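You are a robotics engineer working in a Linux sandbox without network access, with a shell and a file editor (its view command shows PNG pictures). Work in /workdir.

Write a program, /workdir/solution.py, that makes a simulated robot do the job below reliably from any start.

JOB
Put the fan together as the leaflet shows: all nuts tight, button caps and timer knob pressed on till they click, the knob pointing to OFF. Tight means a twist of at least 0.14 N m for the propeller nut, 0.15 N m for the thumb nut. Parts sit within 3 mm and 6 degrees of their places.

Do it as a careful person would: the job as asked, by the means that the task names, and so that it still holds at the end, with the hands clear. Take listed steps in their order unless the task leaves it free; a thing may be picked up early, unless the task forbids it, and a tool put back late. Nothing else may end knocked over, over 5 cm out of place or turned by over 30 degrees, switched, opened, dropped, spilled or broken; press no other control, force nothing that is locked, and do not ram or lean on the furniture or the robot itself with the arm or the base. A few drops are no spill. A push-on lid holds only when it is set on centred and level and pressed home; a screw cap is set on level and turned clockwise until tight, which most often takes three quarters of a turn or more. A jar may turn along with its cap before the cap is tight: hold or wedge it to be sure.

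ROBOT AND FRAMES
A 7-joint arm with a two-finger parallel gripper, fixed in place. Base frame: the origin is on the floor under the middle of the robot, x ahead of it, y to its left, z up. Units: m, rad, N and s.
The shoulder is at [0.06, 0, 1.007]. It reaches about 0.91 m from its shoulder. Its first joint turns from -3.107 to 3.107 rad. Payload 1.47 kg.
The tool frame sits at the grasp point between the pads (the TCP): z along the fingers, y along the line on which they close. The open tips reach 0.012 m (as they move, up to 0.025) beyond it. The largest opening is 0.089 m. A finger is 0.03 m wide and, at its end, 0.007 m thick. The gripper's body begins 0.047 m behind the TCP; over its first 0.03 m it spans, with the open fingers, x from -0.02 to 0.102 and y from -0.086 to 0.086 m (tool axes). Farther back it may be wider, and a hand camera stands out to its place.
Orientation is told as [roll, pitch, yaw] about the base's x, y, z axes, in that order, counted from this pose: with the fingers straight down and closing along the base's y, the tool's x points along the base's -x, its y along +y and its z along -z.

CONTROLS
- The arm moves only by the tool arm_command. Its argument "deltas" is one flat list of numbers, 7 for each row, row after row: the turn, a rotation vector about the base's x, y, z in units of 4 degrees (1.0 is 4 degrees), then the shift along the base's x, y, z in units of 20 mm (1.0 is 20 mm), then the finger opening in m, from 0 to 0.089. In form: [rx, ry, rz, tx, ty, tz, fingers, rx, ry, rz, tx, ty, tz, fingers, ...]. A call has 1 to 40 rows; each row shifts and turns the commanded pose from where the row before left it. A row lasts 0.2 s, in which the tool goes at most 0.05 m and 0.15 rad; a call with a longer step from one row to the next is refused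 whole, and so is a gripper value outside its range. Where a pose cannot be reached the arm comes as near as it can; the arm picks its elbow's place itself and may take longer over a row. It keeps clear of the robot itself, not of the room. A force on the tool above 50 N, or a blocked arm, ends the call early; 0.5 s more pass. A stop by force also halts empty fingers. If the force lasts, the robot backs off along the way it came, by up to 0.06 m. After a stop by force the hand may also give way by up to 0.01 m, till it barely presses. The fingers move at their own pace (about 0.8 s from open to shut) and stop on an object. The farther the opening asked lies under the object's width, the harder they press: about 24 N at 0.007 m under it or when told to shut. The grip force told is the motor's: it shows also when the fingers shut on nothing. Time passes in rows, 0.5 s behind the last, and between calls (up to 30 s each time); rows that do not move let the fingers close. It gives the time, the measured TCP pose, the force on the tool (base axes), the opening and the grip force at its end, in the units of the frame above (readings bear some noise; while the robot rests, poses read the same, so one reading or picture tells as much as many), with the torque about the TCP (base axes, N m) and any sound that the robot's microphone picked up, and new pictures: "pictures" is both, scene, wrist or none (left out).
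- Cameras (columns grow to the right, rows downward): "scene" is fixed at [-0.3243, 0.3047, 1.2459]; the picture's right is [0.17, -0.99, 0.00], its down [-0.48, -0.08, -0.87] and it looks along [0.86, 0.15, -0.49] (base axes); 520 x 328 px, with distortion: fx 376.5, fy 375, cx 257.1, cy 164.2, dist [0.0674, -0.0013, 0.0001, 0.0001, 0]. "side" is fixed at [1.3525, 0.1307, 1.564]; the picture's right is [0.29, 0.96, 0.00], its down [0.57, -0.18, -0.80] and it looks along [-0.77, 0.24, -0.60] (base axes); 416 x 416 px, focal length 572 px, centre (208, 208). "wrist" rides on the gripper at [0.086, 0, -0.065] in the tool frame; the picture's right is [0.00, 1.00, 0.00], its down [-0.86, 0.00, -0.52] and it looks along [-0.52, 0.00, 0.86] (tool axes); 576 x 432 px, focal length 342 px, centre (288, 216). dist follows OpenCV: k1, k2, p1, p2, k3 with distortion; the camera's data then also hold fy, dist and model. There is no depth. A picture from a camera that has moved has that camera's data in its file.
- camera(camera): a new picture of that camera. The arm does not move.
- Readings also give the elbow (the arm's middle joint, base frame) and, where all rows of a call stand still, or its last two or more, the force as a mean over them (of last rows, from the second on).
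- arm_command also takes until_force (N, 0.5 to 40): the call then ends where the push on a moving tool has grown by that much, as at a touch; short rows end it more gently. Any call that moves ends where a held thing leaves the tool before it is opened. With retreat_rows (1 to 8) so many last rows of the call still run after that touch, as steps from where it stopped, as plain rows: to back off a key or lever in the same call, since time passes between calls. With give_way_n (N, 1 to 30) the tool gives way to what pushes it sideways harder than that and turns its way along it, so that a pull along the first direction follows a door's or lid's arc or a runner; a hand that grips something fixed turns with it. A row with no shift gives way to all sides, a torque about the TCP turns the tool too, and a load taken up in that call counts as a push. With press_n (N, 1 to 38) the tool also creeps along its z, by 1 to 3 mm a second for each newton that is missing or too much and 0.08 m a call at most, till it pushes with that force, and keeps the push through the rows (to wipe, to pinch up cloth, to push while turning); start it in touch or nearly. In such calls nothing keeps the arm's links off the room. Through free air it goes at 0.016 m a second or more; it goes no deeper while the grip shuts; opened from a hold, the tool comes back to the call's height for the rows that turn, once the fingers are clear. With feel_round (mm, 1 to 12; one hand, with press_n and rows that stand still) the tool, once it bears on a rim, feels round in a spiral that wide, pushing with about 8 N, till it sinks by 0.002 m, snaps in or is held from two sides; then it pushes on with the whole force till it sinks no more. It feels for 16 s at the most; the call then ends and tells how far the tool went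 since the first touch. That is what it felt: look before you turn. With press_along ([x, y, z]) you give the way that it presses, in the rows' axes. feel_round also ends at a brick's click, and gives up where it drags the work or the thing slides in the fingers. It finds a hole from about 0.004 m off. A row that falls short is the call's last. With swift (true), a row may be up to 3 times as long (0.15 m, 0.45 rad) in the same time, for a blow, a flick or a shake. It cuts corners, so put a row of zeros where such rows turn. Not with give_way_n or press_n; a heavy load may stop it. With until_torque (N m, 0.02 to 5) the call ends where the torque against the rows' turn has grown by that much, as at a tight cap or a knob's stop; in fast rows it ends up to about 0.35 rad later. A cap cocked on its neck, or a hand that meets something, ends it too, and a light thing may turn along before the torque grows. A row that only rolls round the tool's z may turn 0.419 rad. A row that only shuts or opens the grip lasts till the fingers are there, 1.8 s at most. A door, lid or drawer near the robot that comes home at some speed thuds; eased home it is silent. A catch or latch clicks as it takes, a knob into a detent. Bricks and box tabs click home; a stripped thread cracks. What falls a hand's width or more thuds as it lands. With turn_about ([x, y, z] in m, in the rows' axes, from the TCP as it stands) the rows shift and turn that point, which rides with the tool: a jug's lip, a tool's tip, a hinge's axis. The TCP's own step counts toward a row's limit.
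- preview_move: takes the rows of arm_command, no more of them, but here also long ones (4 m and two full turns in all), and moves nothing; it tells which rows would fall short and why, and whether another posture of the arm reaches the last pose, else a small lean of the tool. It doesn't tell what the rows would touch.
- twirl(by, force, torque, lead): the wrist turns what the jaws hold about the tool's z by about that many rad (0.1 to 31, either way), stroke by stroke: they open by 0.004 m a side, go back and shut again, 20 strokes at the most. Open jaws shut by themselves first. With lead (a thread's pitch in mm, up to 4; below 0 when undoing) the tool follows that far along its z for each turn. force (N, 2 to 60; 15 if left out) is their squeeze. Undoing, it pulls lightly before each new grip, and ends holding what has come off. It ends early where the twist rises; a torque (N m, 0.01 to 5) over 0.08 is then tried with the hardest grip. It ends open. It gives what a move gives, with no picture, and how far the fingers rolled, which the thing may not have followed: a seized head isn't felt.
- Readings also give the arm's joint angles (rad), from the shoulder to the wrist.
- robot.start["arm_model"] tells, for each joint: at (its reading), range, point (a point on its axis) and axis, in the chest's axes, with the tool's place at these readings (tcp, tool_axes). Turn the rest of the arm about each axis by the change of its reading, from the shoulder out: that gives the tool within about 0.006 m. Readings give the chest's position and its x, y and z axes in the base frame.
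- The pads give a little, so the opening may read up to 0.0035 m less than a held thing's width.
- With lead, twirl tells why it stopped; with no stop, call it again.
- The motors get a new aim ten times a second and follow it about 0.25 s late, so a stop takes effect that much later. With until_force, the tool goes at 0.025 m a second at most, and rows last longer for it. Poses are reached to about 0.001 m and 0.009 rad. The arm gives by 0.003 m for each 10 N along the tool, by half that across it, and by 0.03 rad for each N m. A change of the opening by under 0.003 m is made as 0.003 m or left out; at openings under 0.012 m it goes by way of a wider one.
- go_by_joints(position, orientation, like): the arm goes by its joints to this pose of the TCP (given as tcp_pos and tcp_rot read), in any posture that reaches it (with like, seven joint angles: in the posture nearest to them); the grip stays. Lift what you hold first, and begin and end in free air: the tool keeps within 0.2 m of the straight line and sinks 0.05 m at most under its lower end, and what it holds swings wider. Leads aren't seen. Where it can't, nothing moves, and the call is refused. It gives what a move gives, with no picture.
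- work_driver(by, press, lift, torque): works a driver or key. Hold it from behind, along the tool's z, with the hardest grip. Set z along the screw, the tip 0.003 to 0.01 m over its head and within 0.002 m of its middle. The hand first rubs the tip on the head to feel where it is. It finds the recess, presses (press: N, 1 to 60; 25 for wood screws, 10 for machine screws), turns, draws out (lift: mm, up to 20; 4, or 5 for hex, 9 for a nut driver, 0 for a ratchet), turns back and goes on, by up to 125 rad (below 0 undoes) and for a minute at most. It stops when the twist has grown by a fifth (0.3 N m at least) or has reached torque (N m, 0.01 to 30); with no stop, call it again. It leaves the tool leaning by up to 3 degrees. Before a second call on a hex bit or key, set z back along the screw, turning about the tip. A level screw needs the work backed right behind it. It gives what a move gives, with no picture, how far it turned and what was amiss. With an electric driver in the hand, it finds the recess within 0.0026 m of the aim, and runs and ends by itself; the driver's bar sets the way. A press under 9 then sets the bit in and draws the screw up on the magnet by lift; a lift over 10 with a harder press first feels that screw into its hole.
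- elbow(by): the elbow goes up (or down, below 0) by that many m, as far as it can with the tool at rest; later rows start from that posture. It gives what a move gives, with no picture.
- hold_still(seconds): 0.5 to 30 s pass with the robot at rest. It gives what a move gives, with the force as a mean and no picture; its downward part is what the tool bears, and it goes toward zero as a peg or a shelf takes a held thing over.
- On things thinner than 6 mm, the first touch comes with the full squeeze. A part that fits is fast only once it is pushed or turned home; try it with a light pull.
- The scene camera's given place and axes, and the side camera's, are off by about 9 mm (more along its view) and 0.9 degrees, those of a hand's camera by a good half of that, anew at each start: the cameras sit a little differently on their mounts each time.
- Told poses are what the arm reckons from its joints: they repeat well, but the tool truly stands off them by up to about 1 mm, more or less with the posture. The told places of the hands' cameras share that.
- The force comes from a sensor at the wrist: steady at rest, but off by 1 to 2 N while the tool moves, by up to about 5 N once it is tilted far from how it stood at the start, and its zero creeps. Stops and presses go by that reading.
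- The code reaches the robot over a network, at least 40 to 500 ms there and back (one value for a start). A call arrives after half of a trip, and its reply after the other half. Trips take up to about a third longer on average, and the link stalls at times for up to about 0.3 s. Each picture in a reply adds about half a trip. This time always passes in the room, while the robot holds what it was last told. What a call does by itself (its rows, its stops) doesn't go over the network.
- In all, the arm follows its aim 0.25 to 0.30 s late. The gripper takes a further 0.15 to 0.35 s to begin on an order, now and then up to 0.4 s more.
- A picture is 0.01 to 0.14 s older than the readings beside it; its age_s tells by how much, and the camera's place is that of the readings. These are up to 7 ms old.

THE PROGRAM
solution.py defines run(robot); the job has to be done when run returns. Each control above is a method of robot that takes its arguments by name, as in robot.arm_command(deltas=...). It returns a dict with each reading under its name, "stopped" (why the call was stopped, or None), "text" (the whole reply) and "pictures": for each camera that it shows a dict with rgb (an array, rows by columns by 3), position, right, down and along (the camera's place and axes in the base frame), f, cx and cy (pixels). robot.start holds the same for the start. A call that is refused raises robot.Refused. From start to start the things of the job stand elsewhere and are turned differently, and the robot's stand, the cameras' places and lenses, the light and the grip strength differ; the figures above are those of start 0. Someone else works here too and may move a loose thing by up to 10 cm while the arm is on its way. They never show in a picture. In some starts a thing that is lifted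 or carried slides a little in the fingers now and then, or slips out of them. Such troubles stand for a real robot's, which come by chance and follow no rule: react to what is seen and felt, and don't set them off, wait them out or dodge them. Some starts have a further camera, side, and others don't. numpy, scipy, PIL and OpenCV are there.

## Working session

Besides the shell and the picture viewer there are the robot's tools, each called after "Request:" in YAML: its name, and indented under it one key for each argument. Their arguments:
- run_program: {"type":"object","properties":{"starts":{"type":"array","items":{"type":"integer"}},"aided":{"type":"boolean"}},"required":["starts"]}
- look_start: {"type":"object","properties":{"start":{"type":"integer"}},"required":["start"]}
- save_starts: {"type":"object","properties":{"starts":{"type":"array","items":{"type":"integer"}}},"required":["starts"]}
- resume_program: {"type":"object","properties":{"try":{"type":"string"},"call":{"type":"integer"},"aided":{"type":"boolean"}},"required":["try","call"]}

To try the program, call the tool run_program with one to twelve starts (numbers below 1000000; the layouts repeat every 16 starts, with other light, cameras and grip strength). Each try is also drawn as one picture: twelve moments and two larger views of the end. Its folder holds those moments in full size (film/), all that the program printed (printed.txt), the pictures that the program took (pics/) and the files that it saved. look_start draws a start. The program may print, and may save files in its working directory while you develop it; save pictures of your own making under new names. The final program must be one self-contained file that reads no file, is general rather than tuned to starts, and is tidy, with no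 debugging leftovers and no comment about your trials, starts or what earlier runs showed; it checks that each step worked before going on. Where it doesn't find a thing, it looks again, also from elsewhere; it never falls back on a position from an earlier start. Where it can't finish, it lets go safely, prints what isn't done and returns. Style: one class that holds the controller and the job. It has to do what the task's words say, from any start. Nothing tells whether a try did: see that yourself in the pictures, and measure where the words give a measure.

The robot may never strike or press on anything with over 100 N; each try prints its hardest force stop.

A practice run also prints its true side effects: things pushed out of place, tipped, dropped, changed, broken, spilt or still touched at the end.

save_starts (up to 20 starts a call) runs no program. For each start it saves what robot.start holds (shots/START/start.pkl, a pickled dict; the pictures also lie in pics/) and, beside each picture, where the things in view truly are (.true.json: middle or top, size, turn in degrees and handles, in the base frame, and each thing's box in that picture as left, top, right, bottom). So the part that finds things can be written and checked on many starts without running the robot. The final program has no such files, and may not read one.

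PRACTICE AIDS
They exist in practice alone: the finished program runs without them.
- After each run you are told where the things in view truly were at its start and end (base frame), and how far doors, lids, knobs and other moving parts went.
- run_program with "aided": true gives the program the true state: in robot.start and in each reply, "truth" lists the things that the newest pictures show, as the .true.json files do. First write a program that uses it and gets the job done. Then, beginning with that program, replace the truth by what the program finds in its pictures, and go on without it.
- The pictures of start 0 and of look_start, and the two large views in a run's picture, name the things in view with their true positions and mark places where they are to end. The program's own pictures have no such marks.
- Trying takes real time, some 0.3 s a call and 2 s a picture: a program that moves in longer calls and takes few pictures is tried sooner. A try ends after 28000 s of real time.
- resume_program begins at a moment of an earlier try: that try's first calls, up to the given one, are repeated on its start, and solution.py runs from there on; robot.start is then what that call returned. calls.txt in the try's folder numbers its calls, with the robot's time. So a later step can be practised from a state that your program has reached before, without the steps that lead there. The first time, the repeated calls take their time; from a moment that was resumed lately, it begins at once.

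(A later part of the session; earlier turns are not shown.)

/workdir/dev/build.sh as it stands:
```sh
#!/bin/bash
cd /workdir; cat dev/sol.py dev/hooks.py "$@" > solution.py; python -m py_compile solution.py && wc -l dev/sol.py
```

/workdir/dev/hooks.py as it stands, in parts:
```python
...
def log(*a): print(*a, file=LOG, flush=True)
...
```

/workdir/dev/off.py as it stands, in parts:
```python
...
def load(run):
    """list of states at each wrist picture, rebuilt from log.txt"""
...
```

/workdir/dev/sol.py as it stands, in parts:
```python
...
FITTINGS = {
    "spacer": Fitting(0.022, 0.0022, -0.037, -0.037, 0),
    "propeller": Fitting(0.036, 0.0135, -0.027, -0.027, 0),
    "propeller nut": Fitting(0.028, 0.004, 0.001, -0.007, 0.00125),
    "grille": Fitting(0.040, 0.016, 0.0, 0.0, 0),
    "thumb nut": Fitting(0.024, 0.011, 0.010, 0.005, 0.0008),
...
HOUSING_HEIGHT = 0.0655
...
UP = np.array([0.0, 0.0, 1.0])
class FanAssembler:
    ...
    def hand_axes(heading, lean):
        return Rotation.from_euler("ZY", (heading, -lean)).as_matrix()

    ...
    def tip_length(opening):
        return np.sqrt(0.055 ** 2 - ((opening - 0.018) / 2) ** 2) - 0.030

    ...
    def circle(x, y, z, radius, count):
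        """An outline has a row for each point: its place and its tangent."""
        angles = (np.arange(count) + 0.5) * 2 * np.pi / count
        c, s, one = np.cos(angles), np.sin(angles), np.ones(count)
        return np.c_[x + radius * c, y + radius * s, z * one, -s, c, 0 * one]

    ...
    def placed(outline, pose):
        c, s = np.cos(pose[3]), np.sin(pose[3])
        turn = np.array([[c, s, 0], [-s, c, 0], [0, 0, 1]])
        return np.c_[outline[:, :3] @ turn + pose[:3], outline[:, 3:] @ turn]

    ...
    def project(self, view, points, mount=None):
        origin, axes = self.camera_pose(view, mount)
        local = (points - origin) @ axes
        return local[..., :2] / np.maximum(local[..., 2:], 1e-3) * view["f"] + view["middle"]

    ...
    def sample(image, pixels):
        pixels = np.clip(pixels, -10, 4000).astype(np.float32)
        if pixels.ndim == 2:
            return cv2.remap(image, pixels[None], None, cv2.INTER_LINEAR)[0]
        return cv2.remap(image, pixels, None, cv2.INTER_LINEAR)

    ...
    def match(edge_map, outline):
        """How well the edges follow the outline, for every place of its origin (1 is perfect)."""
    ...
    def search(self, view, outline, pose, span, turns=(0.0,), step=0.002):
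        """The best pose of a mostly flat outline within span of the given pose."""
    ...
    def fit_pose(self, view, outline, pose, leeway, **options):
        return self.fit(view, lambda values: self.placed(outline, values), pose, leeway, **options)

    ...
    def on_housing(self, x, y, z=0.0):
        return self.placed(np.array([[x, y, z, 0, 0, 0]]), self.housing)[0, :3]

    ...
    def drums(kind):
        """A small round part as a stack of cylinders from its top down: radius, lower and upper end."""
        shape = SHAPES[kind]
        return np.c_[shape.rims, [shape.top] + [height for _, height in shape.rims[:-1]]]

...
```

```bash
cd /workdir; awk 'length>120{print FNR": "$0}' dev/sol.py
```

```text
353:         image = self.sample(cv2.GaussianBlur(view["image"], (0, 0), 0.5 * shrink) if shrink > 1.3 else view["image"], pixels)
381:         scores = np.array([self.match(edge_map, self.placed(outline, (0, 0, 0, pose[3] + turn))) * near for turn in turns])
482:             pose, share = self.fit_pose(view, outline, pose, (0.01, 0.01, 0.01, 0.05), reaches=(6, 4, 2.5, 2), least=0.4)
508:         pose, share = max((self.fit_pose(view, outline, start, (0.002, 0.002, 1e-5, 0.01), least=0.2) for start in starts),
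537:         strips = [self.sample(view["image"], self.project(view, middle + radius * spokes[..., :3] + across * spokes[..., 3:]))
580:             rings = [self.circle(0, 0, 0, scale * radius, count) for radius, count in ((shape.radius, 48), (shape.bore, 24))
663:         points = points[~((across < drums[:, 0] - 2e-4) & (along > drums[:, 1]) & (along < drums[:, 2])).any(axis=(1, 2))]
723:         return -self.tip_length(FITTINGS[kind].width) * UP - (0.0015 + 0.015 * abs(np.sin(lean))) * self.hand_axes(0, lean)[2]
751:         for spot in [self.on_housing(x, y, -HOUSING_HEIGHT) for x in np.arange(-0.1, 0.33, 0.02) for y in (-0.15, -0.19)]:
```

```bash
cd /workdir; python - <<'EOF'
p='dev/sol.py'; s=open(p).read()
def rep(a,b):
    global s
    assert s.count(a)==1,a
    s=s.replace(a,b)
rep('''        image = self.sample(cv2.GaussianBlur(view["image"], (0, 0), 0.5 * shrink) if shrink > 1.3 else view["image"], pixels)
''','''        image = cv2.GaussianBlur(view["image"], (0, 0), 0.5 * shrink) if shrink > 1.3 else view["image"]
        image = self.sample(image, pixels)
''')
rep('''        scores = np.array([self.match(edge_map, self.placed(outline, (0, 0, 0, pose[3] + turn))) * near for turn in turns])
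''','''        scores = near * np.array([self.match(edge_map, self.placed(outline, (0, 0, 0, pose[3] + turn)))
                                  for turn in turns])
''')
rep('''            pose, share = self.fit_pose(view, outline, pose, (0.01, 0.01, 0.01, 0.05), reaches=(6, 4, 2.5, 2), least=0.4)
''','''            pose, share = self.fit_pose(view, outline, pose, (0.01, 0.01, 0.01, 0.05),
                                        reaches=(6, 4, 2.5, 2), least=0.4)
''')
rep('''        pose, share = max((self.fit_pose(view, outline, start, (0.002, 0.002, 1e-5, 0.01), least=0.2) for start in starts),
                          key=lambda result: result[1])
''','''        fits = [self.fit_pose(view, outline, start, (0.002, 0.002, 1e-5, 0.01), least=0.2) for start in starts]
        pose, share = max(fits, key=lambda result: result[1])
''')
rep('''        strips = [self.sample(view["image"], self.project(view, middle + radius * spokes[..., :3] + across * spokes[..., 3:]))
                  for radius in np.arange(4, 14) * 0.001]
        light = np.log(np.mean(strips, axis=3) + 5)
''','''        strips = [middle + radius * spokes[..., :3] + across * spokes[..., 3:] for radius in np.arange(4, 14) * 0.001]
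        light = np.log(np.mean([self.sample(view["image"], self.project(view, strip)) for strip in strips], axis=3) + 5)
''')
rep('''            rings = [self.circle(0, 0, 0, scale * radius, count) for radius, count in ((shape.radius, 48), (shape.bore, 24))
                     if radius]
''','''            rings = [self.circle(0, 0, 0, scale * radius, count)
                     for radius, count in ((shape.radius, 48), (shape.bore, 24)) if radius]
''')
rep('''        points = points[~((across < drums[:, 0] - 2e-4) & (along > drums[:, 1]) & (along < drums[:, 2])).any(axis=(1, 2))]
''','''        inside = (across < drums[:, 0] - 2e-4) & (along > drums[:, 1]) & (along < drums[:, 2])
        points = points[~inside.any(axis=(1, 2))]
''')
rep('''        return -self.tip_length(FITTINGS[kind].width) * UP - (0.0015 + 0.015 * abs(np.sin(lean))) * self.hand_axes(0, lean)[2]
''','''        depth = 0.0015 + 0.015 * abs(np.sin(lean))
        return -self.tip_length(FITTINGS[kind].width) * UP - depth * self.hand_axes(0, lean)[2]
''')
rep('''        for spot in [self.on_housing(x, y, -HOUSING_HEIGHT) for x in np.arange(-0.1, 0.33, 0.02) for y in (-0.15, -0.19)]:
''','''        spots = [self.on_housing(x, y, -HOUSING_HEIGHT) for x in np.arange(-0.1, 0.33, 0.02) for y in (-0.15, -0.19)]
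        for spot in spots:
''')
open(p,'w').write(s)
EOF
awk 'length>120{print FNR": "$0}' dev/sol.py; dev/build.sh
```

```text
1247 dev/sol.py
```

Request:
run_program:
  starts: [222,223,224,225,226,227,228,229,230,231,232,233]

```text
start 222: the program ran to its end; ended at 948 s after 376 calls; force stops 0; side effects: none; picture: runs/055_start222/film.png
truly, at the start (base frame, m): shaft spacer middle [0.037, 0.296, 0.745], turned 15.0 degrees; orange propeller middle [0.653, 0.356, 0.75], turned 158.0 degrees; front grille middle [0.55, 0.563, 0.757], turned 0.0 degrees; propeller nut middle [0.11, 0.341, 0.748], turned -32.0 degrees; thumb nut middle [0.226, 0.382, 0.751], turned 115.0 degrees; thumb nut middle [0.133, 0.518, 0.751], turned 135.0 degrees; thumb nut middle [0.444, 0.328, 0.751], turned 53.0 degrees; thumb nut middle [0.499, 0.336, 0.751], turned -72.0 degrees; red button cap middle [0.15, 0.471, 0.747], turned 62.0 degrees; white button cap middle [0.355, 0.303, 0.747], turned 111.0 degrees; blue button cap middle [0.446, 0.394, 0.747], turned 69.0 degrees; timer knob middle [0.374, 0.371, 0.749], turned 151.0 degrees; glass chimney middle [0.095, 0.58, 0.802], turned 0.0 degrees; smoke cap middle [0.09, 0.44, 0.754], turned 0.0 degrees; fan housing middle [0.313, 0.515, 0.781], turned 0.0 degrees; filler cap middle [0.045, 0.36, 0.748], turned 0.0 degrees
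truly, at the end (base frame, m): shaft spacer middle [0.285, 0.515, 0.773], turned -12.0 degrees; orange propeller middle [0.285, 0.513, 0.788], turned -170.0 degrees; front grille middle [0.285, 0.515, 0.823], turned 0.0 degrees; propeller nut middle [0.285, 0.515, 0.806], turned 120.0 degrees; thumb nut middle [0.214, 0.586, 0.821], turned -130.0 degrees; thumb nut middle [0.214, 0.444, 0.821], turned -123.0 degrees; thumb nut middle [0.356, 0.587, 0.821], turned -176.0 degrees; thumb nut middle [0.356, 0.445, 0.821], turned 47.0 degrees; red button cap middle [0.401, 0.518, 0.816], turned 120.0 degrees; white button cap middle [0.401, 0.483, 0.816], turned 144.0 degrees; blue button cap middle [0.401, 0.448, 0.816], turned -4.0 degrees; timer knob middle [0.401, 0.568, 0.818], turned 1.0 degrees; fan housing middle [0.313, 0.515, 0.781], turned 0.0 degrees; leaflet middle [0.385, 0.744, 0.873], turned 0.0 degrees; glass chimney middle [0.095, 0.58, 0.802], turned 0.0 degrees; smoke cap middle [0.09, 0.44, 0.754], turned 0.0 degrees
done 12 sim 947.8 real 1688

start 223: the program ran to its end; ended at 1267 s after 431 calls; force stops 0; side effects: none; picture: runs/055_start223/film.png
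truly, at the start (base frame, m): shaft spacer middle [0.295, 0.426, 0.745], turned 27.0 degrees; orange propeller middle [0.628, 0.462, 0.75], turned -10.0 degrees; front grille middle [0.6, 0.663, 0.757], turned 0.0 degrees; propeller nut middle [0.345, 0.433, 0.748], turned 136.0 degrees; thumb nut middle [0.136, 0.41, 0.751], turned 161.0 degrees; thumb nut middle [0.439, 0.484, 0.751], turned 98.0 degrees; thumb nut middle [0.153, 0.462, 0.751], turned -155.0 degrees; thumb nut middle [0.291, 0.484, 0.751], turned 23.0 degrees; red button cap middle [0.207, 0.438, 0.747], turned 96.0 degrees; white button cap middle [0.246, 0.437, 0.747], turned -113.0 degrees; blue button cap middle [0.377, 0.483, 0.747], turned 97.0 degrees; timer knob middle [0.5, 0.431, 0.749], turned 32.0 degrees; burner collar middle [-0.065, 0.46, 0.753], turned 0.0 degrees; cork seal middle [0.025, 0.46, 0.744], turned 0.0 degrees; filler cap middle [0.095, 0.46, 0.748], turned 0.0 degrees; chimney holder middle [-0.155, 0.465, 0.747], turned 0.0 degrees
truly, at the end (base frame, m): shaft spacer middle [0.336, 0.614, 0.773], turned 41.0 degrees; orange propeller middle [0.335, 0.617, 0.788], turned 15.0 degrees; front grille middle [0.334, 0.615, 0.823], turned -1.0 degrees; propeller nut middle [0.335, 0.614, 0.806], turned -51.0 degrees; thumb nut middle [0.266, 0.686, 0.821], turned 172.0 degrees; thumb nut middle [0.404, 0.541, 0.821], turned -179.0 degrees; thumb nut middle [0.408, 0.683, 0.821], turned -155.0 degrees; thumb nut middle [0.262, 0.545, 0.821], turned 118.0 degrees; red button cap middle [0.451, 0.613, 0.816], turned 87.0 degrees; white button cap middle [0.45, 0.578, 0.816], turned -72.0 degrees; blue button cap middle [0.449, 0.543, 0.816], turned -110.0 degrees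; timer knob middle [0.452, 0.663, 0.818], turned -2.0 degrees; fan housing middle [0.362, 0.613, 0.781], turned -1.0 degrees; leaflet middle [0.449, 0.849, 0.873], turned 1.0 degrees; glass chimney middle [0.145, 0.68, 0.802], turned 0.0 degrees; smoke cap middle [0.14, 0.54, 0.754], turned 0.0 degrees
done 12 sim 1266.5 real 2214

start 224: the program ran to its end; ended at 961 s after 398 calls; force stops 0; side effects: none; picture: runs/055_start224/film.png
truly, at the start (base frame, m): shaft spacer middle [0.297, 0.386, 0.745], turned 95.0 degrees; orange propeller middle [0.645, 0.419, 0.75], turned 39.0 degrees; front grille middle [0.55, 0.613, 0.757], turned 0.0 degrees; propeller nut middle [0.393, 0.44, 0.748], turned -11.0 degrees; thumb nut middle [0.141, 0.346, 0.751], turned -76.0 degrees; thumb nut middle [0.111, 0.423, 0.751], turned -170.0 degrees; thumb nut middle [0.336, 0.437, 0.751], turned 101.0 degrees; thumb nut middle [0.193, 0.384, 0.751], turned 174.0 degrees; red button cap middle [0.257, 0.37, 0.747], turned -173.0 degrees; white button cap middle [0.143, 0.483, 0.747], turned 65.0 degrees; blue button cap middle [0.469, 0.465, 0.747], turned 134.0 degrees; timer knob middle [0.438, 0.382, 0.749], turned 83.0 degrees; fan housing middle [0.313, 0.565, 0.781], turned 0.0 degrees
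truly, at the end (base frame, m): shaft spacer middle [0.285, 0.563, 0.773], turned 80.0 degrees; orange propeller middle [0.283, 0.565, 0.788], turned 73.0 degrees; front grille middle [0.285, 0.563, 0.823], turned 0.0 degrees; propeller nut middle [0.285, 0.563, 0.806], turned 143.0 degrees; thumb nut middle [0.214, 0.634, 0.821], turned 18.0 degrees; thumb nut middle [0.356, 0.634, 0.821], turned -79.0 degrees; thumb nut middle [0.214, 0.492, 0.821], turned -166.0 degrees; thumb nut middle [0.356, 0.492, 0.821], turned -90.0 degrees; red button cap middle [0.401, 0.565, 0.816], turned -161.0 degrees; white button cap middle [0.401, 0.53, 0.816], turned -1.0 degrees; blue button cap middle [0.401, 0.495, 0.816], turned -157.0 degrees; timer knob middle [0.401, 0.615, 0.818], turned 1.0 degrees; fan housing middle [0.312, 0.563, 0.781], turned 0.0 degrees; leaflet middle [0.384, 0.795, 0.873], turned 0.0 degrees; glass chimney middle [0.095, 0.63, 0.802], turned 0.0 degrees; smoke cap middle [0.09, 0.49, 0.754], turned 0.0 degrees
done 12 sim 960.5 real 1725

start 225: the program ran to its end; ended at 1259 s after 452 calls; force stops 0; side effects: none; picture: runs/055_start225/film.png
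truly, at the start (base frame, m): shaft spacer middle [0.262, 0.456, 0.745], turned -172.0 degrees; orange propeller middle [0.638, 0.484, 0.75], turned -105.0 degrees; front grille middle [0.554, 0.686, 0.757], turned 2.0 degrees; propeller nut middle [0.093, 0.481, 0.748], turned -150.0 degrees; thumb nut middle [0.509, 0.467, 0.751], turned -148.0 degrees; thumb nut middle [0.139, 0.65, 0.751], turned 141.0 degrees; thumb nut middle [0.355, 0.439, 0.751], turned 80.0 degrees; thumb nut middle [0.169, 0.508, 0.751], turned -109.0 degrees; red button cap middle [0.283, 0.537, 0.747], turned 9.0 degrees; white button cap middle [0.468, 0.556, 0.747], turned 17.0 degrees; blue button cap middle [0.15, 0.583, 0.747], turned 166.0 degrees; timer knob middle [0.397, 0.514, 0.749], turned -111.0 degrees; filler cap middle [0.045, 0.51, 0.748], turned 0.0 degrees
truly, at the end (base frame, m): shaft spacer middle [0.284, 0.664, 0.773], turned 128.0 degrees; orange propeller middle [0.286, 0.664, 0.788], turned -75.0 degrees; front grille middle [0.283, 0.665, 0.823], turned 0.0 degrees; propeller nut middle [0.284, 0.664, 0.806], turned 164.0 degrees; thumb nut middle [0.355, 0.735, 0.821], turned -122.0 degrees; thumb nut middle [0.354, 0.593, 0.821], turned 140.0 degrees; thumb nut middle [0.213, 0.735, 0.821], turned 100.0 degrees; thumb nut middle [0.212, 0.593, 0.821], turned -13.0 degrees; red button cap middle [0.4, 0.666, 0.816], turned 5.0 degrees; white button cap middle [0.4, 0.631, 0.816], turned 77.0 degrees; blue button cap middle [0.399, 0.596, 0.816], turned -48.0 degrees; timer knob middle [0.4, 0.716, 0.818], turned 1.0 degrees; fan housing middle [0.311, 0.664, 0.781], turned 0.0 degrees; leaflet middle [0.385, 0.894, 0.873], turned 0.0 degrees; glass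 chimney middle [0.095, 0.73, 0.802], turned 0.0 degrees; smoke cap middle [0.09, 0.59, 0.754], turned 0.0 degrees
done 12 sim 1258.5 real 2123

start 226: the program ran to its end; ended at 1057 s after 411 calls; force stops 0; side effects: none; picture: runs/055_start226/film.png
truly, at the start (base frame, m): shaft spacer middle [0.06, 0.371, 0.745], turned 87.0 degrees; orange propeller middle [0.542, 0.419, 0.75], turned 80.0 degrees; front grille middle [0.5, 0.613, 0.757], turned 0.0 degrees; propeller nut middle [0.054, 0.422, 0.748], turned 26.0 degrees; thumb nut middle [0.152, 0.342, 0.751], turned -89.0 degrees; thumb nut middle [0.107, 0.505, 0.751], turned 101.0 degrees; thumb nut middle [0.126, 0.424, 0.751], turned 158.0 degrees; thumb nut middle [0.228, 0.364, 0.751], turned -6.0 degrees; red button cap middle [0.418, 0.424, 0.747], turned 156.0 degrees; white button cap middle [0.433, 0.49, 0.747], turned 14.0 degrees; blue button cap middle [0.259, 0.425, 0.747], turned 22.0 degrees; timer knob middle [0.398, 0.374, 0.749], turned 71.0 degrees; fan housing middle [0.263, 0.565, 0.781], turned 0.0 degrees
truly, at the end (base frame, m): shaft spacer middle [0.234, 0.566, 0.773], turned 70.0 degrees; orange propeller middle [0.232, 0.566, 0.788], turned 111.0 degrees; front grille middle [0.235, 0.566, 0.823], turned 0.0 degrees; propeller nut middle [0.234, 0.566, 0.806], turned -179.0 degrees; thumb nut middle [0.305, 0.494, 0.821], turned -6.0 degrees; thumb nut middle [0.305, 0.636, 0.821], turned 110.0 degrees; thumb nut middle [0.163, 0.495, 0.821], turned -121.0 degrees; thumb nut middle [0.163, 0.637, 0.821], turned 117.0 degrees; red button cap middle [0.35, 0.567, 0.816], turned -178.0 degrees; white button cap middle [0.35, 0.532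, 0.816], turned 52.0 degrees; blue button cap middle [0.35, 0.497, 0.816], turned 138.0 degrees; timer knob middle [0.35, 0.617, 0.818], turned 0.0 degrees; fan housing middle [0.262, 0.566, 0.781], turned 0.0 degrees; leaflet middle [0.335, 0.794, 0.873], turned 0.0 degrees; glass chimney middle [0.045, 0.63, 0.802], turned 0.0 degrees; smoke cap middle [0.04, 0.49, 0.754], turned 0.0 degrees
done 12 sim 1056.4 real 1909

start 227: the program ran to its end; ended at 1123 s after 404 calls; force stops 0; side effects: none; picture: runs/055_start227/film.png
truly, at the start (base frame, m): shaft spacer middle [0.355, 0.431, 0.745], turned -101.0 degrees; orange propeller middle [0.633, 0.423, 0.75], turned -28.0 degrees; front grille middle [0.55, 0.613, 0.757], turned 0.0 degrees; propeller nut middle [0.247, 0.431, 0.748], turned 151.0 degrees; thumb nut middle [0.405, 0.388, 0.751], turned 177.0 degrees; thumb nut middle [0.308, 0.436, 0.751], turned 79.0 degrees; thumb nut middle [0.177, 0.411, 0.751], turned -118.0 degrees; thumb nut middle [0.11, 0.428, 0.751], turned -155.0 degrees; red button cap middle [0.292, 0.378, 0.747], turned 9.0 degrees; white button cap middle [0.465, 0.345, 0.747], turned 119.0 degrees; blue button cap middle [0.252, 0.382, 0.747], turned 78.0 degrees; timer knob middle [0.496, 0.415, 0.749], turned 18.0 degrees; fan housing middle [0.313, 0.565, 0.781], turned 0.0 degrees; smoke cap middle [0.09, 0.49, 0.754], turned 0.0 degrees; glass chimney middle [0.095, 0.63, 0.802], turned 0.0 degrees; filler cap middle [0.045, 0.41, 0.748], turned 0.0 degrees
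truly, at the end (base frame, m): shaft spacer middle [0.286, 0.565, 0.773], turned -111.0 degrees; orange propeller middle [0.287, 0.567, 0.788], turned 1.0 degrees; front grille middle [0.286, 0.565, 0.823], turned 0.0 degrees; propeller nut middle [0.286, 0.564, 0.806], turned -42.0 degrees; thumb nut middle [0.216, 0.636, 0.821], turned -61.0 degrees; thumb nut middle [0.357, 0.493, 0.821], turned 164.0 degrees; thumb nut middle [0.215, 0.494, 0.821], turned -20.0 degrees; thumb nut middle [0.358, 0.635, 0.821], turned -72.0 degrees; red button cap middle [0.402, 0.566, 0.816], turned 26.0 degrees; white button cap middle [0.402, 0.531, 0.816], turned 149.0 degrees; blue button cap middle [0.402, 0.496, 0.816], turned 137.0 degrees; timer knob middle [0.403, 0.616, 0.818], turned -1.0 degrees; fan housing middle [0.314, 0.564, 0.781], turned 0.0 degrees; leaflet middle [0.383, 0.795, 0.873], turned 0.0 degrees; glass chimney middle [0.095, 0.63, 0.802], turned 0.0 degrees; smoke cap middle [0.09, 0.49, 0.754], turned 0.0 degrees
done 12 sim 1121.9 real 1821

start 228: the program ran to its end; ended at 1074 s after 416 calls; force stops 0; side effects: none; picture: runs/055_start228/film.png
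truly, at the start (base frame, m): shaft spacer middle [0.275, 0.415, 0.745], turned -131.0 degrees; orange propeller middle [0.573, 0.472, 0.75], turned 93.0 degrees; front grille middle [0.5, 0.663, 0.757], turned 0.0 degrees; propeller nut middle [0.353, 0.472, 0.748], turned 16.0 degrees; thumb nut middle [0.103, 0.602, 0.751], turned -130.0 degrees; thumb nut middle [0.048, 0.431, 0.751], turned -150.0 degrees; thumb nut middle [0.264, 0.47, 0.751], turned -19.0 degrees; thumb nut middle [0.123, 0.417, 0.751], turned 62.0 degrees; red button cap middle [0.2, 0.421, 0.747], turned 169.0 degrees; white button cap middle [0.406, 0.391, 0.747], turned -161.0 degrees; blue button cap middle [0.158, 0.475, 0.747], turned 10.0 degrees; timer knob middle [0.448, 0.465, 0.749], turned 139.0 degrees; filler cap middle [-0.005, 0.46, 0.748], turned 0.0 degrees; cork seal middle [-0.075, 0.46, 0.744], turned 0.0 degrees; smoke cap middle [0.04, 0.54, 0.754], turned 0.0 degrees; burner collar middle [-0.165, 0.46, 0.753], turned 0.0 degrees
truly, at the end (base frame, m): shaft spacer middle [0.235, 0.616, 0.773], turned -135.0 degrees; orange propeller middle [0.233, 0.616, 0.788], turned 125.0 degrees; front grille middle [0.236, 0.617, 0.823], turned 0.0 degrees; propeller nut middle [0.235, 0.616, 0.806], turned -160.0 degrees; thumb nut middle [0.164, 0.545, 0.821], turned -109.0 degrees; thumb nut middle [0.306, 0.545, 0.821], turned -78.0 degrees; thumb nut middle [0.307, 0.687, 0.821], turned 32.0 degrees; thumb nut middle [0.165, 0.687, 0.821], turned 158.0 degrees; red button cap middle [0.351, 0.617, 0.816], turned 178.0 degrees; white button cap middle [0.351, 0.582, 0.816], turned -135.0 degrees; blue button cap middle [0.351, 0.547, 0.816], turned 40.0 degrees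; timer knob middle [0.352, 0.667, 0.818], turned 0.0 degrees; fan housing middle [0.263, 0.616, 0.781], turned 0.0 degrees; leaflet middle [0.335, 0.844, 0.873], turned 0.0 degrees; glass chimney middle [0.045, 0.68, 0.802], turned 0.0 degrees; smoke cap middle [0.04, 0.54, 0.754], turned 0.0 degrees
done 12 sim 1073.7 real 1903

start 229: the program ran to its end; ended at 1115 s after 404 calls; force stops 0; side effects: none; picture: runs/055_start229/film.png
truly, at the start (base frame, m): shaft spacer middle [0.456, 0.408, 0.745], turned -2.0 degrees; orange propeller middle [0.66, 0.403, 0.75], turned -80.0 degrees; front grille middle [0.615, 0.591, 0.757], turned 3.0 degrees; propeller nut middle [0.259, 0.371, 0.748], turned 14.0 degrees; thumb nut middle [0.151, 0.436, 0.751], turned 107.0 degrees; thumb nut middle [0.32, 0.36, 0.751], turned -86.0 degrees; thumb nut middle [0.52, 0.367, 0.751], turned -50.0 degrees; thumb nut middle [0.213, 0.372, 0.751], turned 172.0 degrees; red button cap middle [0.537, 0.423, 0.747], turned 114.0 degrees; white button cap middle [0.207, 0.51, 0.747], turned 84.0 degrees; blue button cap middle [0.279, 0.422, 0.747], turned 118.0 degrees; timer knob middle [0.363, 0.426, 0.749], turned 52.0 degrees; glass chimney middle [0.145, 0.63, 0.802], turned 0.0 degrees; smoke cap middle [0.14, 0.49, 0.754], turned 0.0 degrees; filler cap middle [0.095, 0.41, 0.748], turned 0.0 degrees; fan housing middle [0.363, 0.565, 0.781], turned 0.0 degrees
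truly, at the end (base frame, m): shaft spacer middle [0.336, 0.567, 0.773], turned 16.0 degrees; orange propeller middle [0.339, 0.567, 0.788], turned -49.0 degrees; front grille middle [0.337, 0.567, 0.823], turned -1.0 degrees; propeller nut middle [0.336, 0.566, 0.806], turned -147.0 degrees; thumb nut middle [0.406, 0.495, 0.821], turned -178.0 degrees; thumb nut middle [0.408, 0.637, 0.821], turned -55.0 degrees; thumb nut middle [0.264, 0.496, 0.821], turned 104.0 degrees; thumb nut middle [0.266, 0.638, 0.821], turned -76.0 degrees; red button cap middle [0.452, 0.567, 0.816], turned 141.0 degrees; white button cap middle [0.452, 0.532, 0.816], turned -1.0 degrees; blue button cap middle [0.452, 0.497, 0.816], turned 68.0 degrees; timer knob middle [0.453, 0.617, 0.818], turned -2.0 degrees; fan housing middle [0.364, 0.566, 0.781], turned -1.0 degrees; leaflet middle [0.435, 0.794, 0.873], turned 0.0 degrees; glass chimney middle [0.145, 0.63, 0.802], turned 0.0 degrees; smoke cap middle [0.14, 0.49, 0.754], turned 0.0 degrees
done 12 sim 1114.0 real 1964

start 230: the program ran to its end; ended at 948 s after 382 calls; force stops 0; side effects: none; picture: runs/055_start230/film.png
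truly, at the start (base frame, m): shaft spacer middle [0.137, 0.401, 0.745], turned 101.0 degrees; orange propeller middle [0.572, 0.403, 0.75], turned 165.0 degrees; front grille middle [0.5, 0.613, 0.757], turned 0.0 degrees; propeller nut middle [0.274, 0.368, 0.748], turned 6.0 degrees; thumb nut middle [0.298, 0.424, 0.751], turned 11.0 degrees; thumb nut middle [0.172, 0.444, 0.751], turned -7.0 degrees; thumb nut middle [0.448, 0.492, 0.751], turned -12.0 degrees; thumb nut middle [0.242, 0.416, 0.751], turned 114.0 degrees; red button cap middle [0.321, 0.349, 0.747], turned 169.0 degrees; white button cap middle [0.11, 0.545, 0.747], turned 156.0 degrees; blue button cap middle [0.086, 0.49, 0.747], turned -91.0 degrees; timer knob middle [0.383, 0.346, 0.749], turned 111.0 degrees; fan housing middle [0.263, 0.565, 0.781], turned 0.0 degrees
truly, at the end (base frame, m): shaft spacer middle [0.235, 0.564, 0.773], turned 95.0 degrees; orange propeller middle [0.234, 0.562, 0.788], turned -162.0 degrees; front grille middle [0.235, 0.564, 0.823], turned 0.0 degrees; propeller nut middle [0.235, 0.564, 0.806], turned -168.0 degrees; thumb nut middle [0.163, 0.493, 0.821], turned 132.0 degrees; thumb nut middle [0.305, 0.493, 0.821], turned 74.0 degrees; thumb nut middle [0.164, 0.635, 0.821], turned 112.0 degrees; thumb nut middle [0.306, 0.635, 0.821], turned -139.0 degrees; red button cap middle [0.351, 0.565, 0.816], turned -169.0 degrees; white button cap middle [0.35, 0.53, 0.816], turned 59.0 degrees; blue button cap middle [0.35, 0.495, 0.816], turned -95.0 degrees; timer knob middle [0.351, 0.615, 0.818], turned 0.0 degrees; fan housing middle [0.262, 0.564, 0.781], turned 0.0 degrees; leaflet middle [0.335, 0.794, 0.873], turned 0.0 degrees; glass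 chimney middle [0.045, 0.63, 0.802], turned 0.0 degrees; smoke cap middle [0.04, 0.49, 0.754], turned 0.0 degrees
done 12 sim 947.4 real 1627

start 231: the program ran to its end; ended at 1152 s after 393 calls; force stops 0; side effects: none; picture: runs/055_start231/film.png
truly, at the start (base frame, m): shaft spacer middle [0.192, 0.488, 0.745], turned 169.0 degrees; orange propeller middle [0.63, 0.429, 0.75], turned 1.0 degrees; front grille middle [0.595, 0.606, 0.757], turned -3.0 degrees; propeller nut middle [0.474, 0.362, 0.748], turned 142.0 degrees; thumb nut middle [0.227, 0.353, 0.751], turned 170.0 degrees; thumb nut middle [0.267, 0.415, 0.751], turned 71.0 degrees; thumb nut middle [0.378, 0.375, 0.751], turned 13.0 degrees; thumb nut middle [0.327, 0.344, 0.751], turned -41.0 degrees; red button cap middle [0.394, 0.425, 0.747], turned 150.0 degrees; white button cap middle [0.624, 0.335, 0.747], turned 107.0 degrees; blue button cap middle [0.182, 0.388, 0.747], turned -56.0 degrees; timer knob middle [0.513, 0.431, 0.749], turned 115.0 degrees
truly, at the end (base frame, m): shaft spacer middle [0.334, 0.563, 0.773], turned -156.0 degrees; orange propeller middle [0.333, 0.565, 0.788], turned 29.0 degrees; front grille middle [0.333, 0.563, 0.823], turned 0.0 degrees; propeller nut middle [0.334, 0.563, 0.806], turned -27.0 degrees; thumb nut middle [0.263, 0.634, 0.821], turned -77.0 degrees; thumb nut middle [0.405, 0.492, 0.821], turned 159.0 degrees; thumb nut middle [0.263, 0.492, 0.821], turned 127.0 degrees; thumb nut middle [0.405, 0.634, 0.821], turned -5.0 degrees; red button cap middle [0.45, 0.565, 0.816], turned 112.0 degrees; white button cap middle [0.45, 0.53, 0.816], turned 153.0 degrees; blue button cap middle [0.45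, 0.495, 0.816], turned -115.0 degrees; timer knob middle [0.45, 0.615, 0.818], turned 1.0 degrees; fan housing middle [0.361, 0.563, 0.781], turned 0.0 degrees; leaflet middle [0.435, 0.794, 0.873], turned 0.0 degrees; glass chimney middle [0.145, 0.63, 0.802], turned 0.0 degrees; smoke cap middle [0.14, 0.49, 0.754], turned 0.0 degrees
done 12 sim 1151.4 real 1920

start 232: the program ran to its end; ended at 1201 s after 446 calls; force stops 0; side effects: none; picture: runs/055_start232/film.png
truly, at the start (base frame, m): shaft spacer middle [0.429, 0.429, 0.745], turned -5.0 degrees; orange propeller middle [0.65, 0.478, 0.75], turned -74.0 degrees; front grille middle [0.6, 0.663, 0.757], turned 0.0 degrees; propeller nut middle [0.525, 0.457, 0.748], turned -4.0 degrees; thumb nut middle [0.314, 0.409, 0.751], turned -10.0 degrees; thumb nut middle [0.198, 0.561, 0.751], turned 35.0 degrees; thumb nut middle [0.357, 0.436, 0.751], turned 178.0 degrees; thumb nut middle [0.286, 0.458, 0.751], turned -85.0 degrees; red button cap middle [0.235, 0.453, 0.747], turned 84.0 degrees; white button cap middle [0.48, 0.468, 0.747], turned -71.0 degrees; blue button cap middle [0.354, 0.486, 0.747], turned 35.0 degrees; timer knob middle [0.408, 0.485, 0.749], turned 84.0 degrees; smoke cap middle [0.14, 0.54, 0.754], turned 0.0 degrees; glass chimney middle [0.145, 0.68, 0.802], turned 0.0 degrees; filler cap middle [0.095, 0.46, 0.748], turned 0.0 degrees; fan housing middle [0.363, 0.615, 0.781], turned 0.0 degrees
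truly, at the end (base frame, m): shaft spacer middle [0.334, 0.616, 0.773], turned 11.0 degrees; orange propeller middle [0.336, 0.617, 0.788], turned -46.0 degrees; front grille middle [0.334, 0.617, 0.823], turned 0.0 degrees; propeller nut middle [0.334, 0.616, 0.806], turned -158.0 degrees; thumb nut middle [0.404, 0.545, 0.821], turned 89.0 degrees; thumb nut middle [0.262, 0.545, 0.821], turned -178.0 degrees; thumb nut middle [0.405, 0.687, 0.821], turned -160.0 degrees; thumb nut middle [0.263, 0.687, 0.821], turned -80.0 degrees; red button cap middle [0.45, 0.618, 0.816], turned 79.0 degrees; white button cap middle [0.449, 0.583, 0.816], turned 166.0 degrees; blue button cap middle [0.449, 0.548, 0.816], turned 44.0 degrees; timer knob middle [0.45, 0.668, 0.818], turned -1.0 degrees; fan housing middle [0.361, 0.616, 0.781], turned 0.0 degrees; leaflet middle [0.435, 0.844, 0.873], turned 0.0 degrees; glass chimney middle [0.145, 0.68, 0.802], turned 0.0 degrees; smoke cap middle [0.14, 0.54, 0.754], turned 0.0 degrees
done 12 sim 1200.8 real 2270

start 233: the program ran to its end; ended at 978 s after 408 calls; force stops 0; side effects: none; picture: runs/055_start233/film.png
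truly, at the start (base frame, m): shaft spacer middle [0.218, 0.362, 0.745], turned -21.0 degrees; orange propeller middle [0.501, 0.382, 0.75], turned 0.0 degrees; front grille middle [0.523, 0.557, 0.757], turned 3.0 degrees; propeller nut middle [0.357, 0.316, 0.748], turned -84.0 degrees; thumb nut middle [0.032, 0.494, 0.751], turned -72.0 degrees; thumb nut middle [0.255, 0.317, 0.751], turned -15.0 degrees; thumb nut middle [0.098, 0.391, 0.751], turned -65.0 degrees; thumb nut middle [0.316, 0.363, 0.751], turned 173.0 degrees; red button cap middle [0.063, 0.324, 0.747], turned 130.0 degrees; white button cap middle [0.613, 0.421, 0.747], turned 59.0 degrees; blue button cap middle [0.403, 0.373, 0.747], turned 70.0 degrees; timer knob middle [0.123, 0.303, 0.749], turned -69.0 degrees; fan housing middle [0.263, 0.515, 0.781], turned 0.0 degrees; smoke cap middle [0.04, 0.44, 0.754], turned 0.0 degrees; glass chimney middle [0.045, 0.58, 0.802], turned 0.0 degrees; filler cap middle [-0.005, 0.36, 0.748], turned 0.0 degrees
truly, at the end (base frame, m): shaft spacer middle [0.236, 0.517, 0.773], turned -16.0 degrees; orange propeller middle [0.235, 0.52, 0.788], turned 30.0 degrees; front grille middle [0.237, 0.517, 0.823], turned 0.0 degrees; propeller nut middle [0.236, 0.517, 0.806], turned 91.0 degrees; thumb nut middle [0.165, 0.588, 0.821], turned -13.0 degrees; thumb nut middle [0.307, 0.588, 0.821], turned 110.0 degrees; thumb nut middle [0.307, 0.446, 0.821], turned 8.0 degrees; thumb nut middle [0.165, 0.446, 0.821], turned -66.0 degrees; red button cap middle [0.352, 0.519, 0.816], turned 106.0 degrees; white button cap middle [0.352, 0.484, 0.816], turned 99.0 degrees; blue button cap middle [0.352, 0.449, 0.816], turned 29.0 degrees; timer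 knob middle [0.352, 0.569, 0.818], turned 0.0 degrees; fan housing middle [0.263, 0.517, 0.781], turned 0.0 degrees; leaflet middle [0.335, 0.744, 0.873], turned 0.0 degrees; glass chimney middle [0.045, 0.58, 0.802], turned 0.0 degrees; smoke cap middle [0.04, 0.44, 0.754], turned 0.0 degrees
done 12 sim 977.7 real 1710
```

```bash
cd /workdir; python dev/stat.py 055 | cut -c1-260; python - <<'EOF'
import glob,re
for d in sorted(glob.glob('runs/055_start*')):
    L=open(d+'/log.txt').read().split('\n'); tw=[]; out=[]
    for l in L:
        if l.startswith('>> tighten'): tw=[]
        if l.startswith('<< twist'): tw.append(float(l.split()[2]))
        if l.startswith('<< tighten'): out.append(f"{max(tw):.2f}{'' if 'True' in l else '!'}")
    print(d[-3:], out, 'snaps', sum('snap' in l for l in L), 'reach', sum('out of reach' in l for l in L), 'errors', [l for l in L if l.startswith('!!')], 'pull', [l.split()[2] for l in L if l.startswith('<< holds_fast')])
EOF
```

```text
055_start222 unseen 0 feel  | 
055_start223 unseen 0 feel spacer:10 thumb n:5 | 
055_start224 unseen 1 feel thumb n:5 | 
055_start225 unseen 0 feel spacer:5 propell:4 | 
055_start226 unseen 2 feel  | 
055_start227 unseen 2 feel spacer:4 | 
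055_start228 unseen 0 feel  | 
055_start229 unseen 0 feel propell:3 knob:4 | 
055_start230 unseen 1 feel thumb n:6 knob:2 | 
055_start231 unseen 0 feel  | 
055_start232 unseen 1 feel  | 
055_start233 unseen 2 feel knob:6 | 
222 ['0.39', '0.28', '0.25', '0.28', '0.30'] snaps 4 reach 0 errors [] pull ['True']
223 ['0.25', '0.29', '0.23', '0.23', '0.23'] snaps 4 reach 0 errors [] pull ['True']
224 ['0.24', '0.27', '0.24', '0.28', '0.23'] snaps 4 reach 3 errors [] pull ['True']
225 ['0.25', '0.33', '0.30', '0.22', '0.31'] snaps 4 reach 7 errors [] pull ['True']
226 ['0.23', '0.32', '0.21', '0.35', '0.23'] snaps 4 reach 0 errors [] pull ['True']
227 ['0.32', '0.31', '0.21', '0.33', '0.31'] snaps 4 reach 4 errors [] pull ['True']
228 ['0.36', '0.24', '0.21', '0.23', '0.23'] snaps 4 reach 2 errors [] pull ['True']
229 ['0.24', '0.25', '0.22', '0.30', '0.35'] snaps 4 reach 0 errors [] pull ['True']
230 ['0.22', '0.22', '0.23', '0.25', '0.26'] snaps 4 reach 0 errors [] pull ['True']
231 ['0.34', '0.36', '0.24', '0.28', '0.23'] snaps 4 reach 0 errors [] pull ['True']
232 ['0.34', '0.26', '0.30', '0.26', '0.31'] snaps 4 reach 1 errors [] pull ['True']
233 ['0.23', '0.24', '0.24', '0.29', '0.22'] snaps 4 reach 0 errors [] pull ['True']
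```

View /workdir/runs/055_start223/film.png

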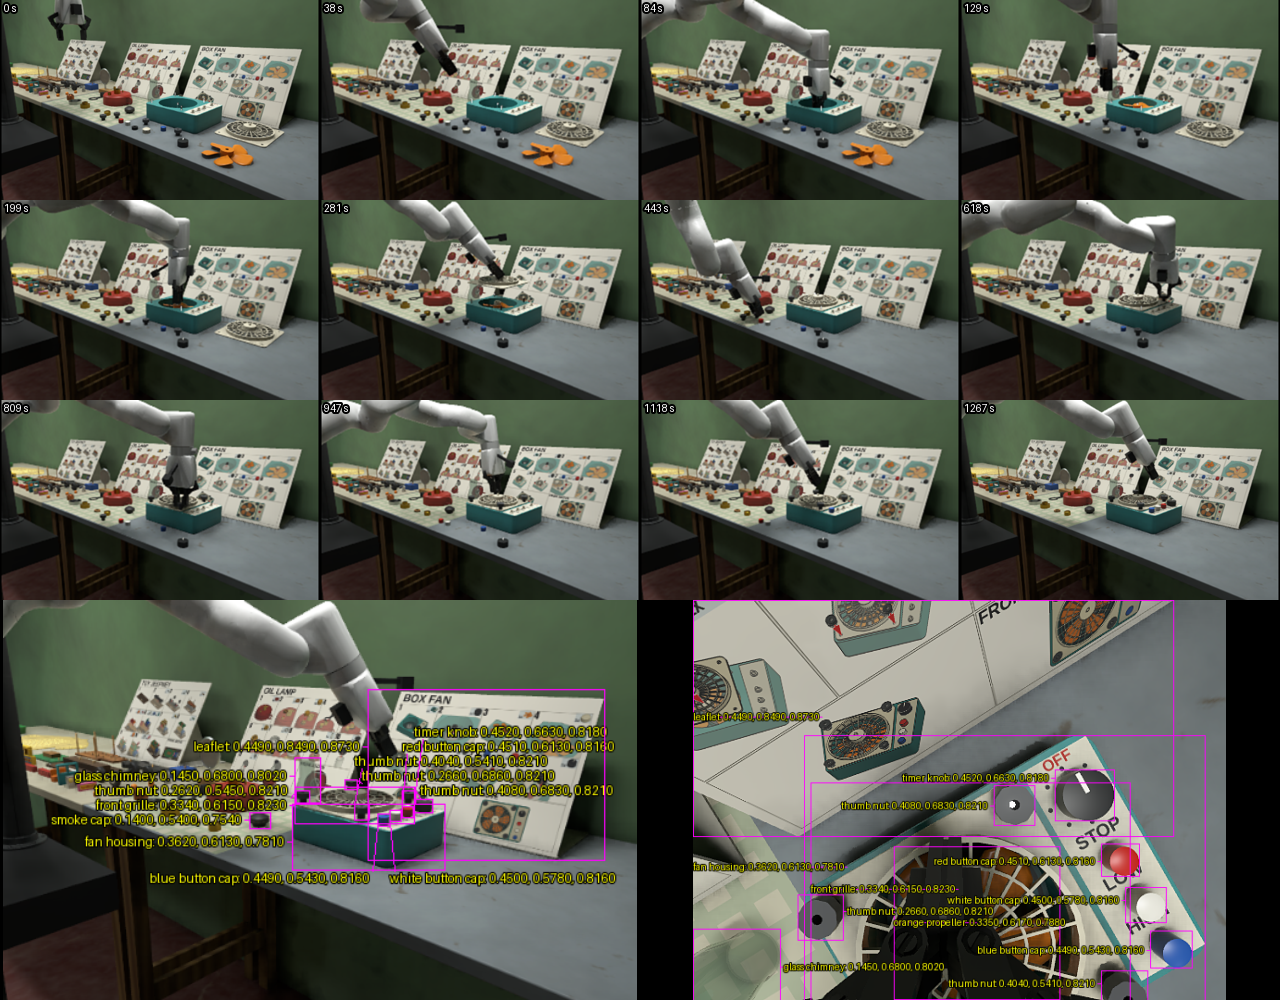

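```bash
cd /workdir; ls shots | tr '\n' ' '; echo; python - <<'EOF'
import glob,json
for s in (15,31,47,63,111,8,24,40,0,3):
    for f in sorted(glob.glob(f'shots/{s}/**/*.true.json',recursive=True)):
        d=json.load(open(f)); L=d if isinstance(d,list) else d.get('things',d)
        for t in L:
            if isinstance(t,dict) and t.get('name')=='leaflet': print(s,f.split('/')[-1],t.get('centre'),t.get('yaw'))
EOF
grep -n "F \[" runs/055_start223/log.txt | python -c "
import sys,re
for l in sys.stdin:
    F=eval(re.search(r'F (\[.*?\])',l)[1]); 
    if (F[0]**2+F[1]**2)**.5>7: print(l[:170].rstrip())
" | head
```

```text
0 1 10 11 12 13 14 15 2 207 3 4 5 6 7 8 9 
90:  #56 119.5 12 {'press_n': 8} p [0.3364, 0.6141, 0.8154] r [0.0, 0.152, -1.993] F [-3.1, -8.6, 8.7] T 0.0 op 0.0358 23.4 J [1.49, 0.81, -0.47, 1.43, 0.45, 0.85, -0.25]
```

```bash
cd /workdir; find shots/207 shots/15 -type f | head -12; ls runs/051_start207; grep -l leaflet shots/*/pics/*.true.json | head; grep -i -o "leaflet middle[^;]*" runs/*start207/*.txt runs/*start111/*.txt runs/*start63/*.txt runs/*start47/*.txt 2>/dev/null | head
```

```text
shots/207/start.pkl
shots/207/pics/000_wrist.true.json
shots/207/pics/000_scene.png
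shots/207/pics/000_side.true.json
shots/207/pics/000_wrist.json
shots/207/pics/000_scene.json
shots/207/pics/000_scene.true.json
shots/207/pics/000_wrist.png
shots/207/pics/000_side.json
shots/207/pics/000_side.png
shots/15/start.pkl
shots/15/pics/000_wrist.true.json
pics
```

```bash
cd /workdir; python - <<'EOF'
import ast,re
s=open('dev/sol.py').read(); t=ast.parse(s)
names=[n.name for n in ast.walk(t) if isinstance(n,ast.FunctionDef)]+[x.id for n in t.body if isinstance(n,ast.Assign) for x in ast.walk(n.targets[0]) if isinstance(x,ast.Name)]
print('unused', [n for n in names if len(re.findall(r'\b'+n+r'\b',s))<2])
for f in ast.walk(t):
    if isinstance(f,ast.FunctionDef):
        st={n.id for n in ast.walk(f) if isinstance(n,ast.Name) and isinstance(n.ctx,ast.Store)}|{a.arg for a in f.args.args}
        ld={n.id for n in ast.walk(f) if isinstance(n,ast.Name) and isinstance(n.ctx,ast.Load)}
        u=st-ld-{'_','self'}
        if u: print(f.name,u)
print([l for l in s.split('\n') if re.search(r'open\(|truth|print\(|pickle|json|sleep',l) and 'hover_open' not in l])
EOF
cp dev/sol.py solution.py; cp dev/sol.py dev/sol_056.py; python -m py_compile solution.py; wc -l solution.py; md5sum solution.py
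```

```text
unused ['run', '__init__']
['            print(refusal)', '                print(trouble)', '            print("Not done:", ", ".join(step.kind for step in STEPS if step not in self.done), "-", trouble)']
1247 solution.py
6189d94eae5a8e3ee41d6e24d19b6881  solution.py
```

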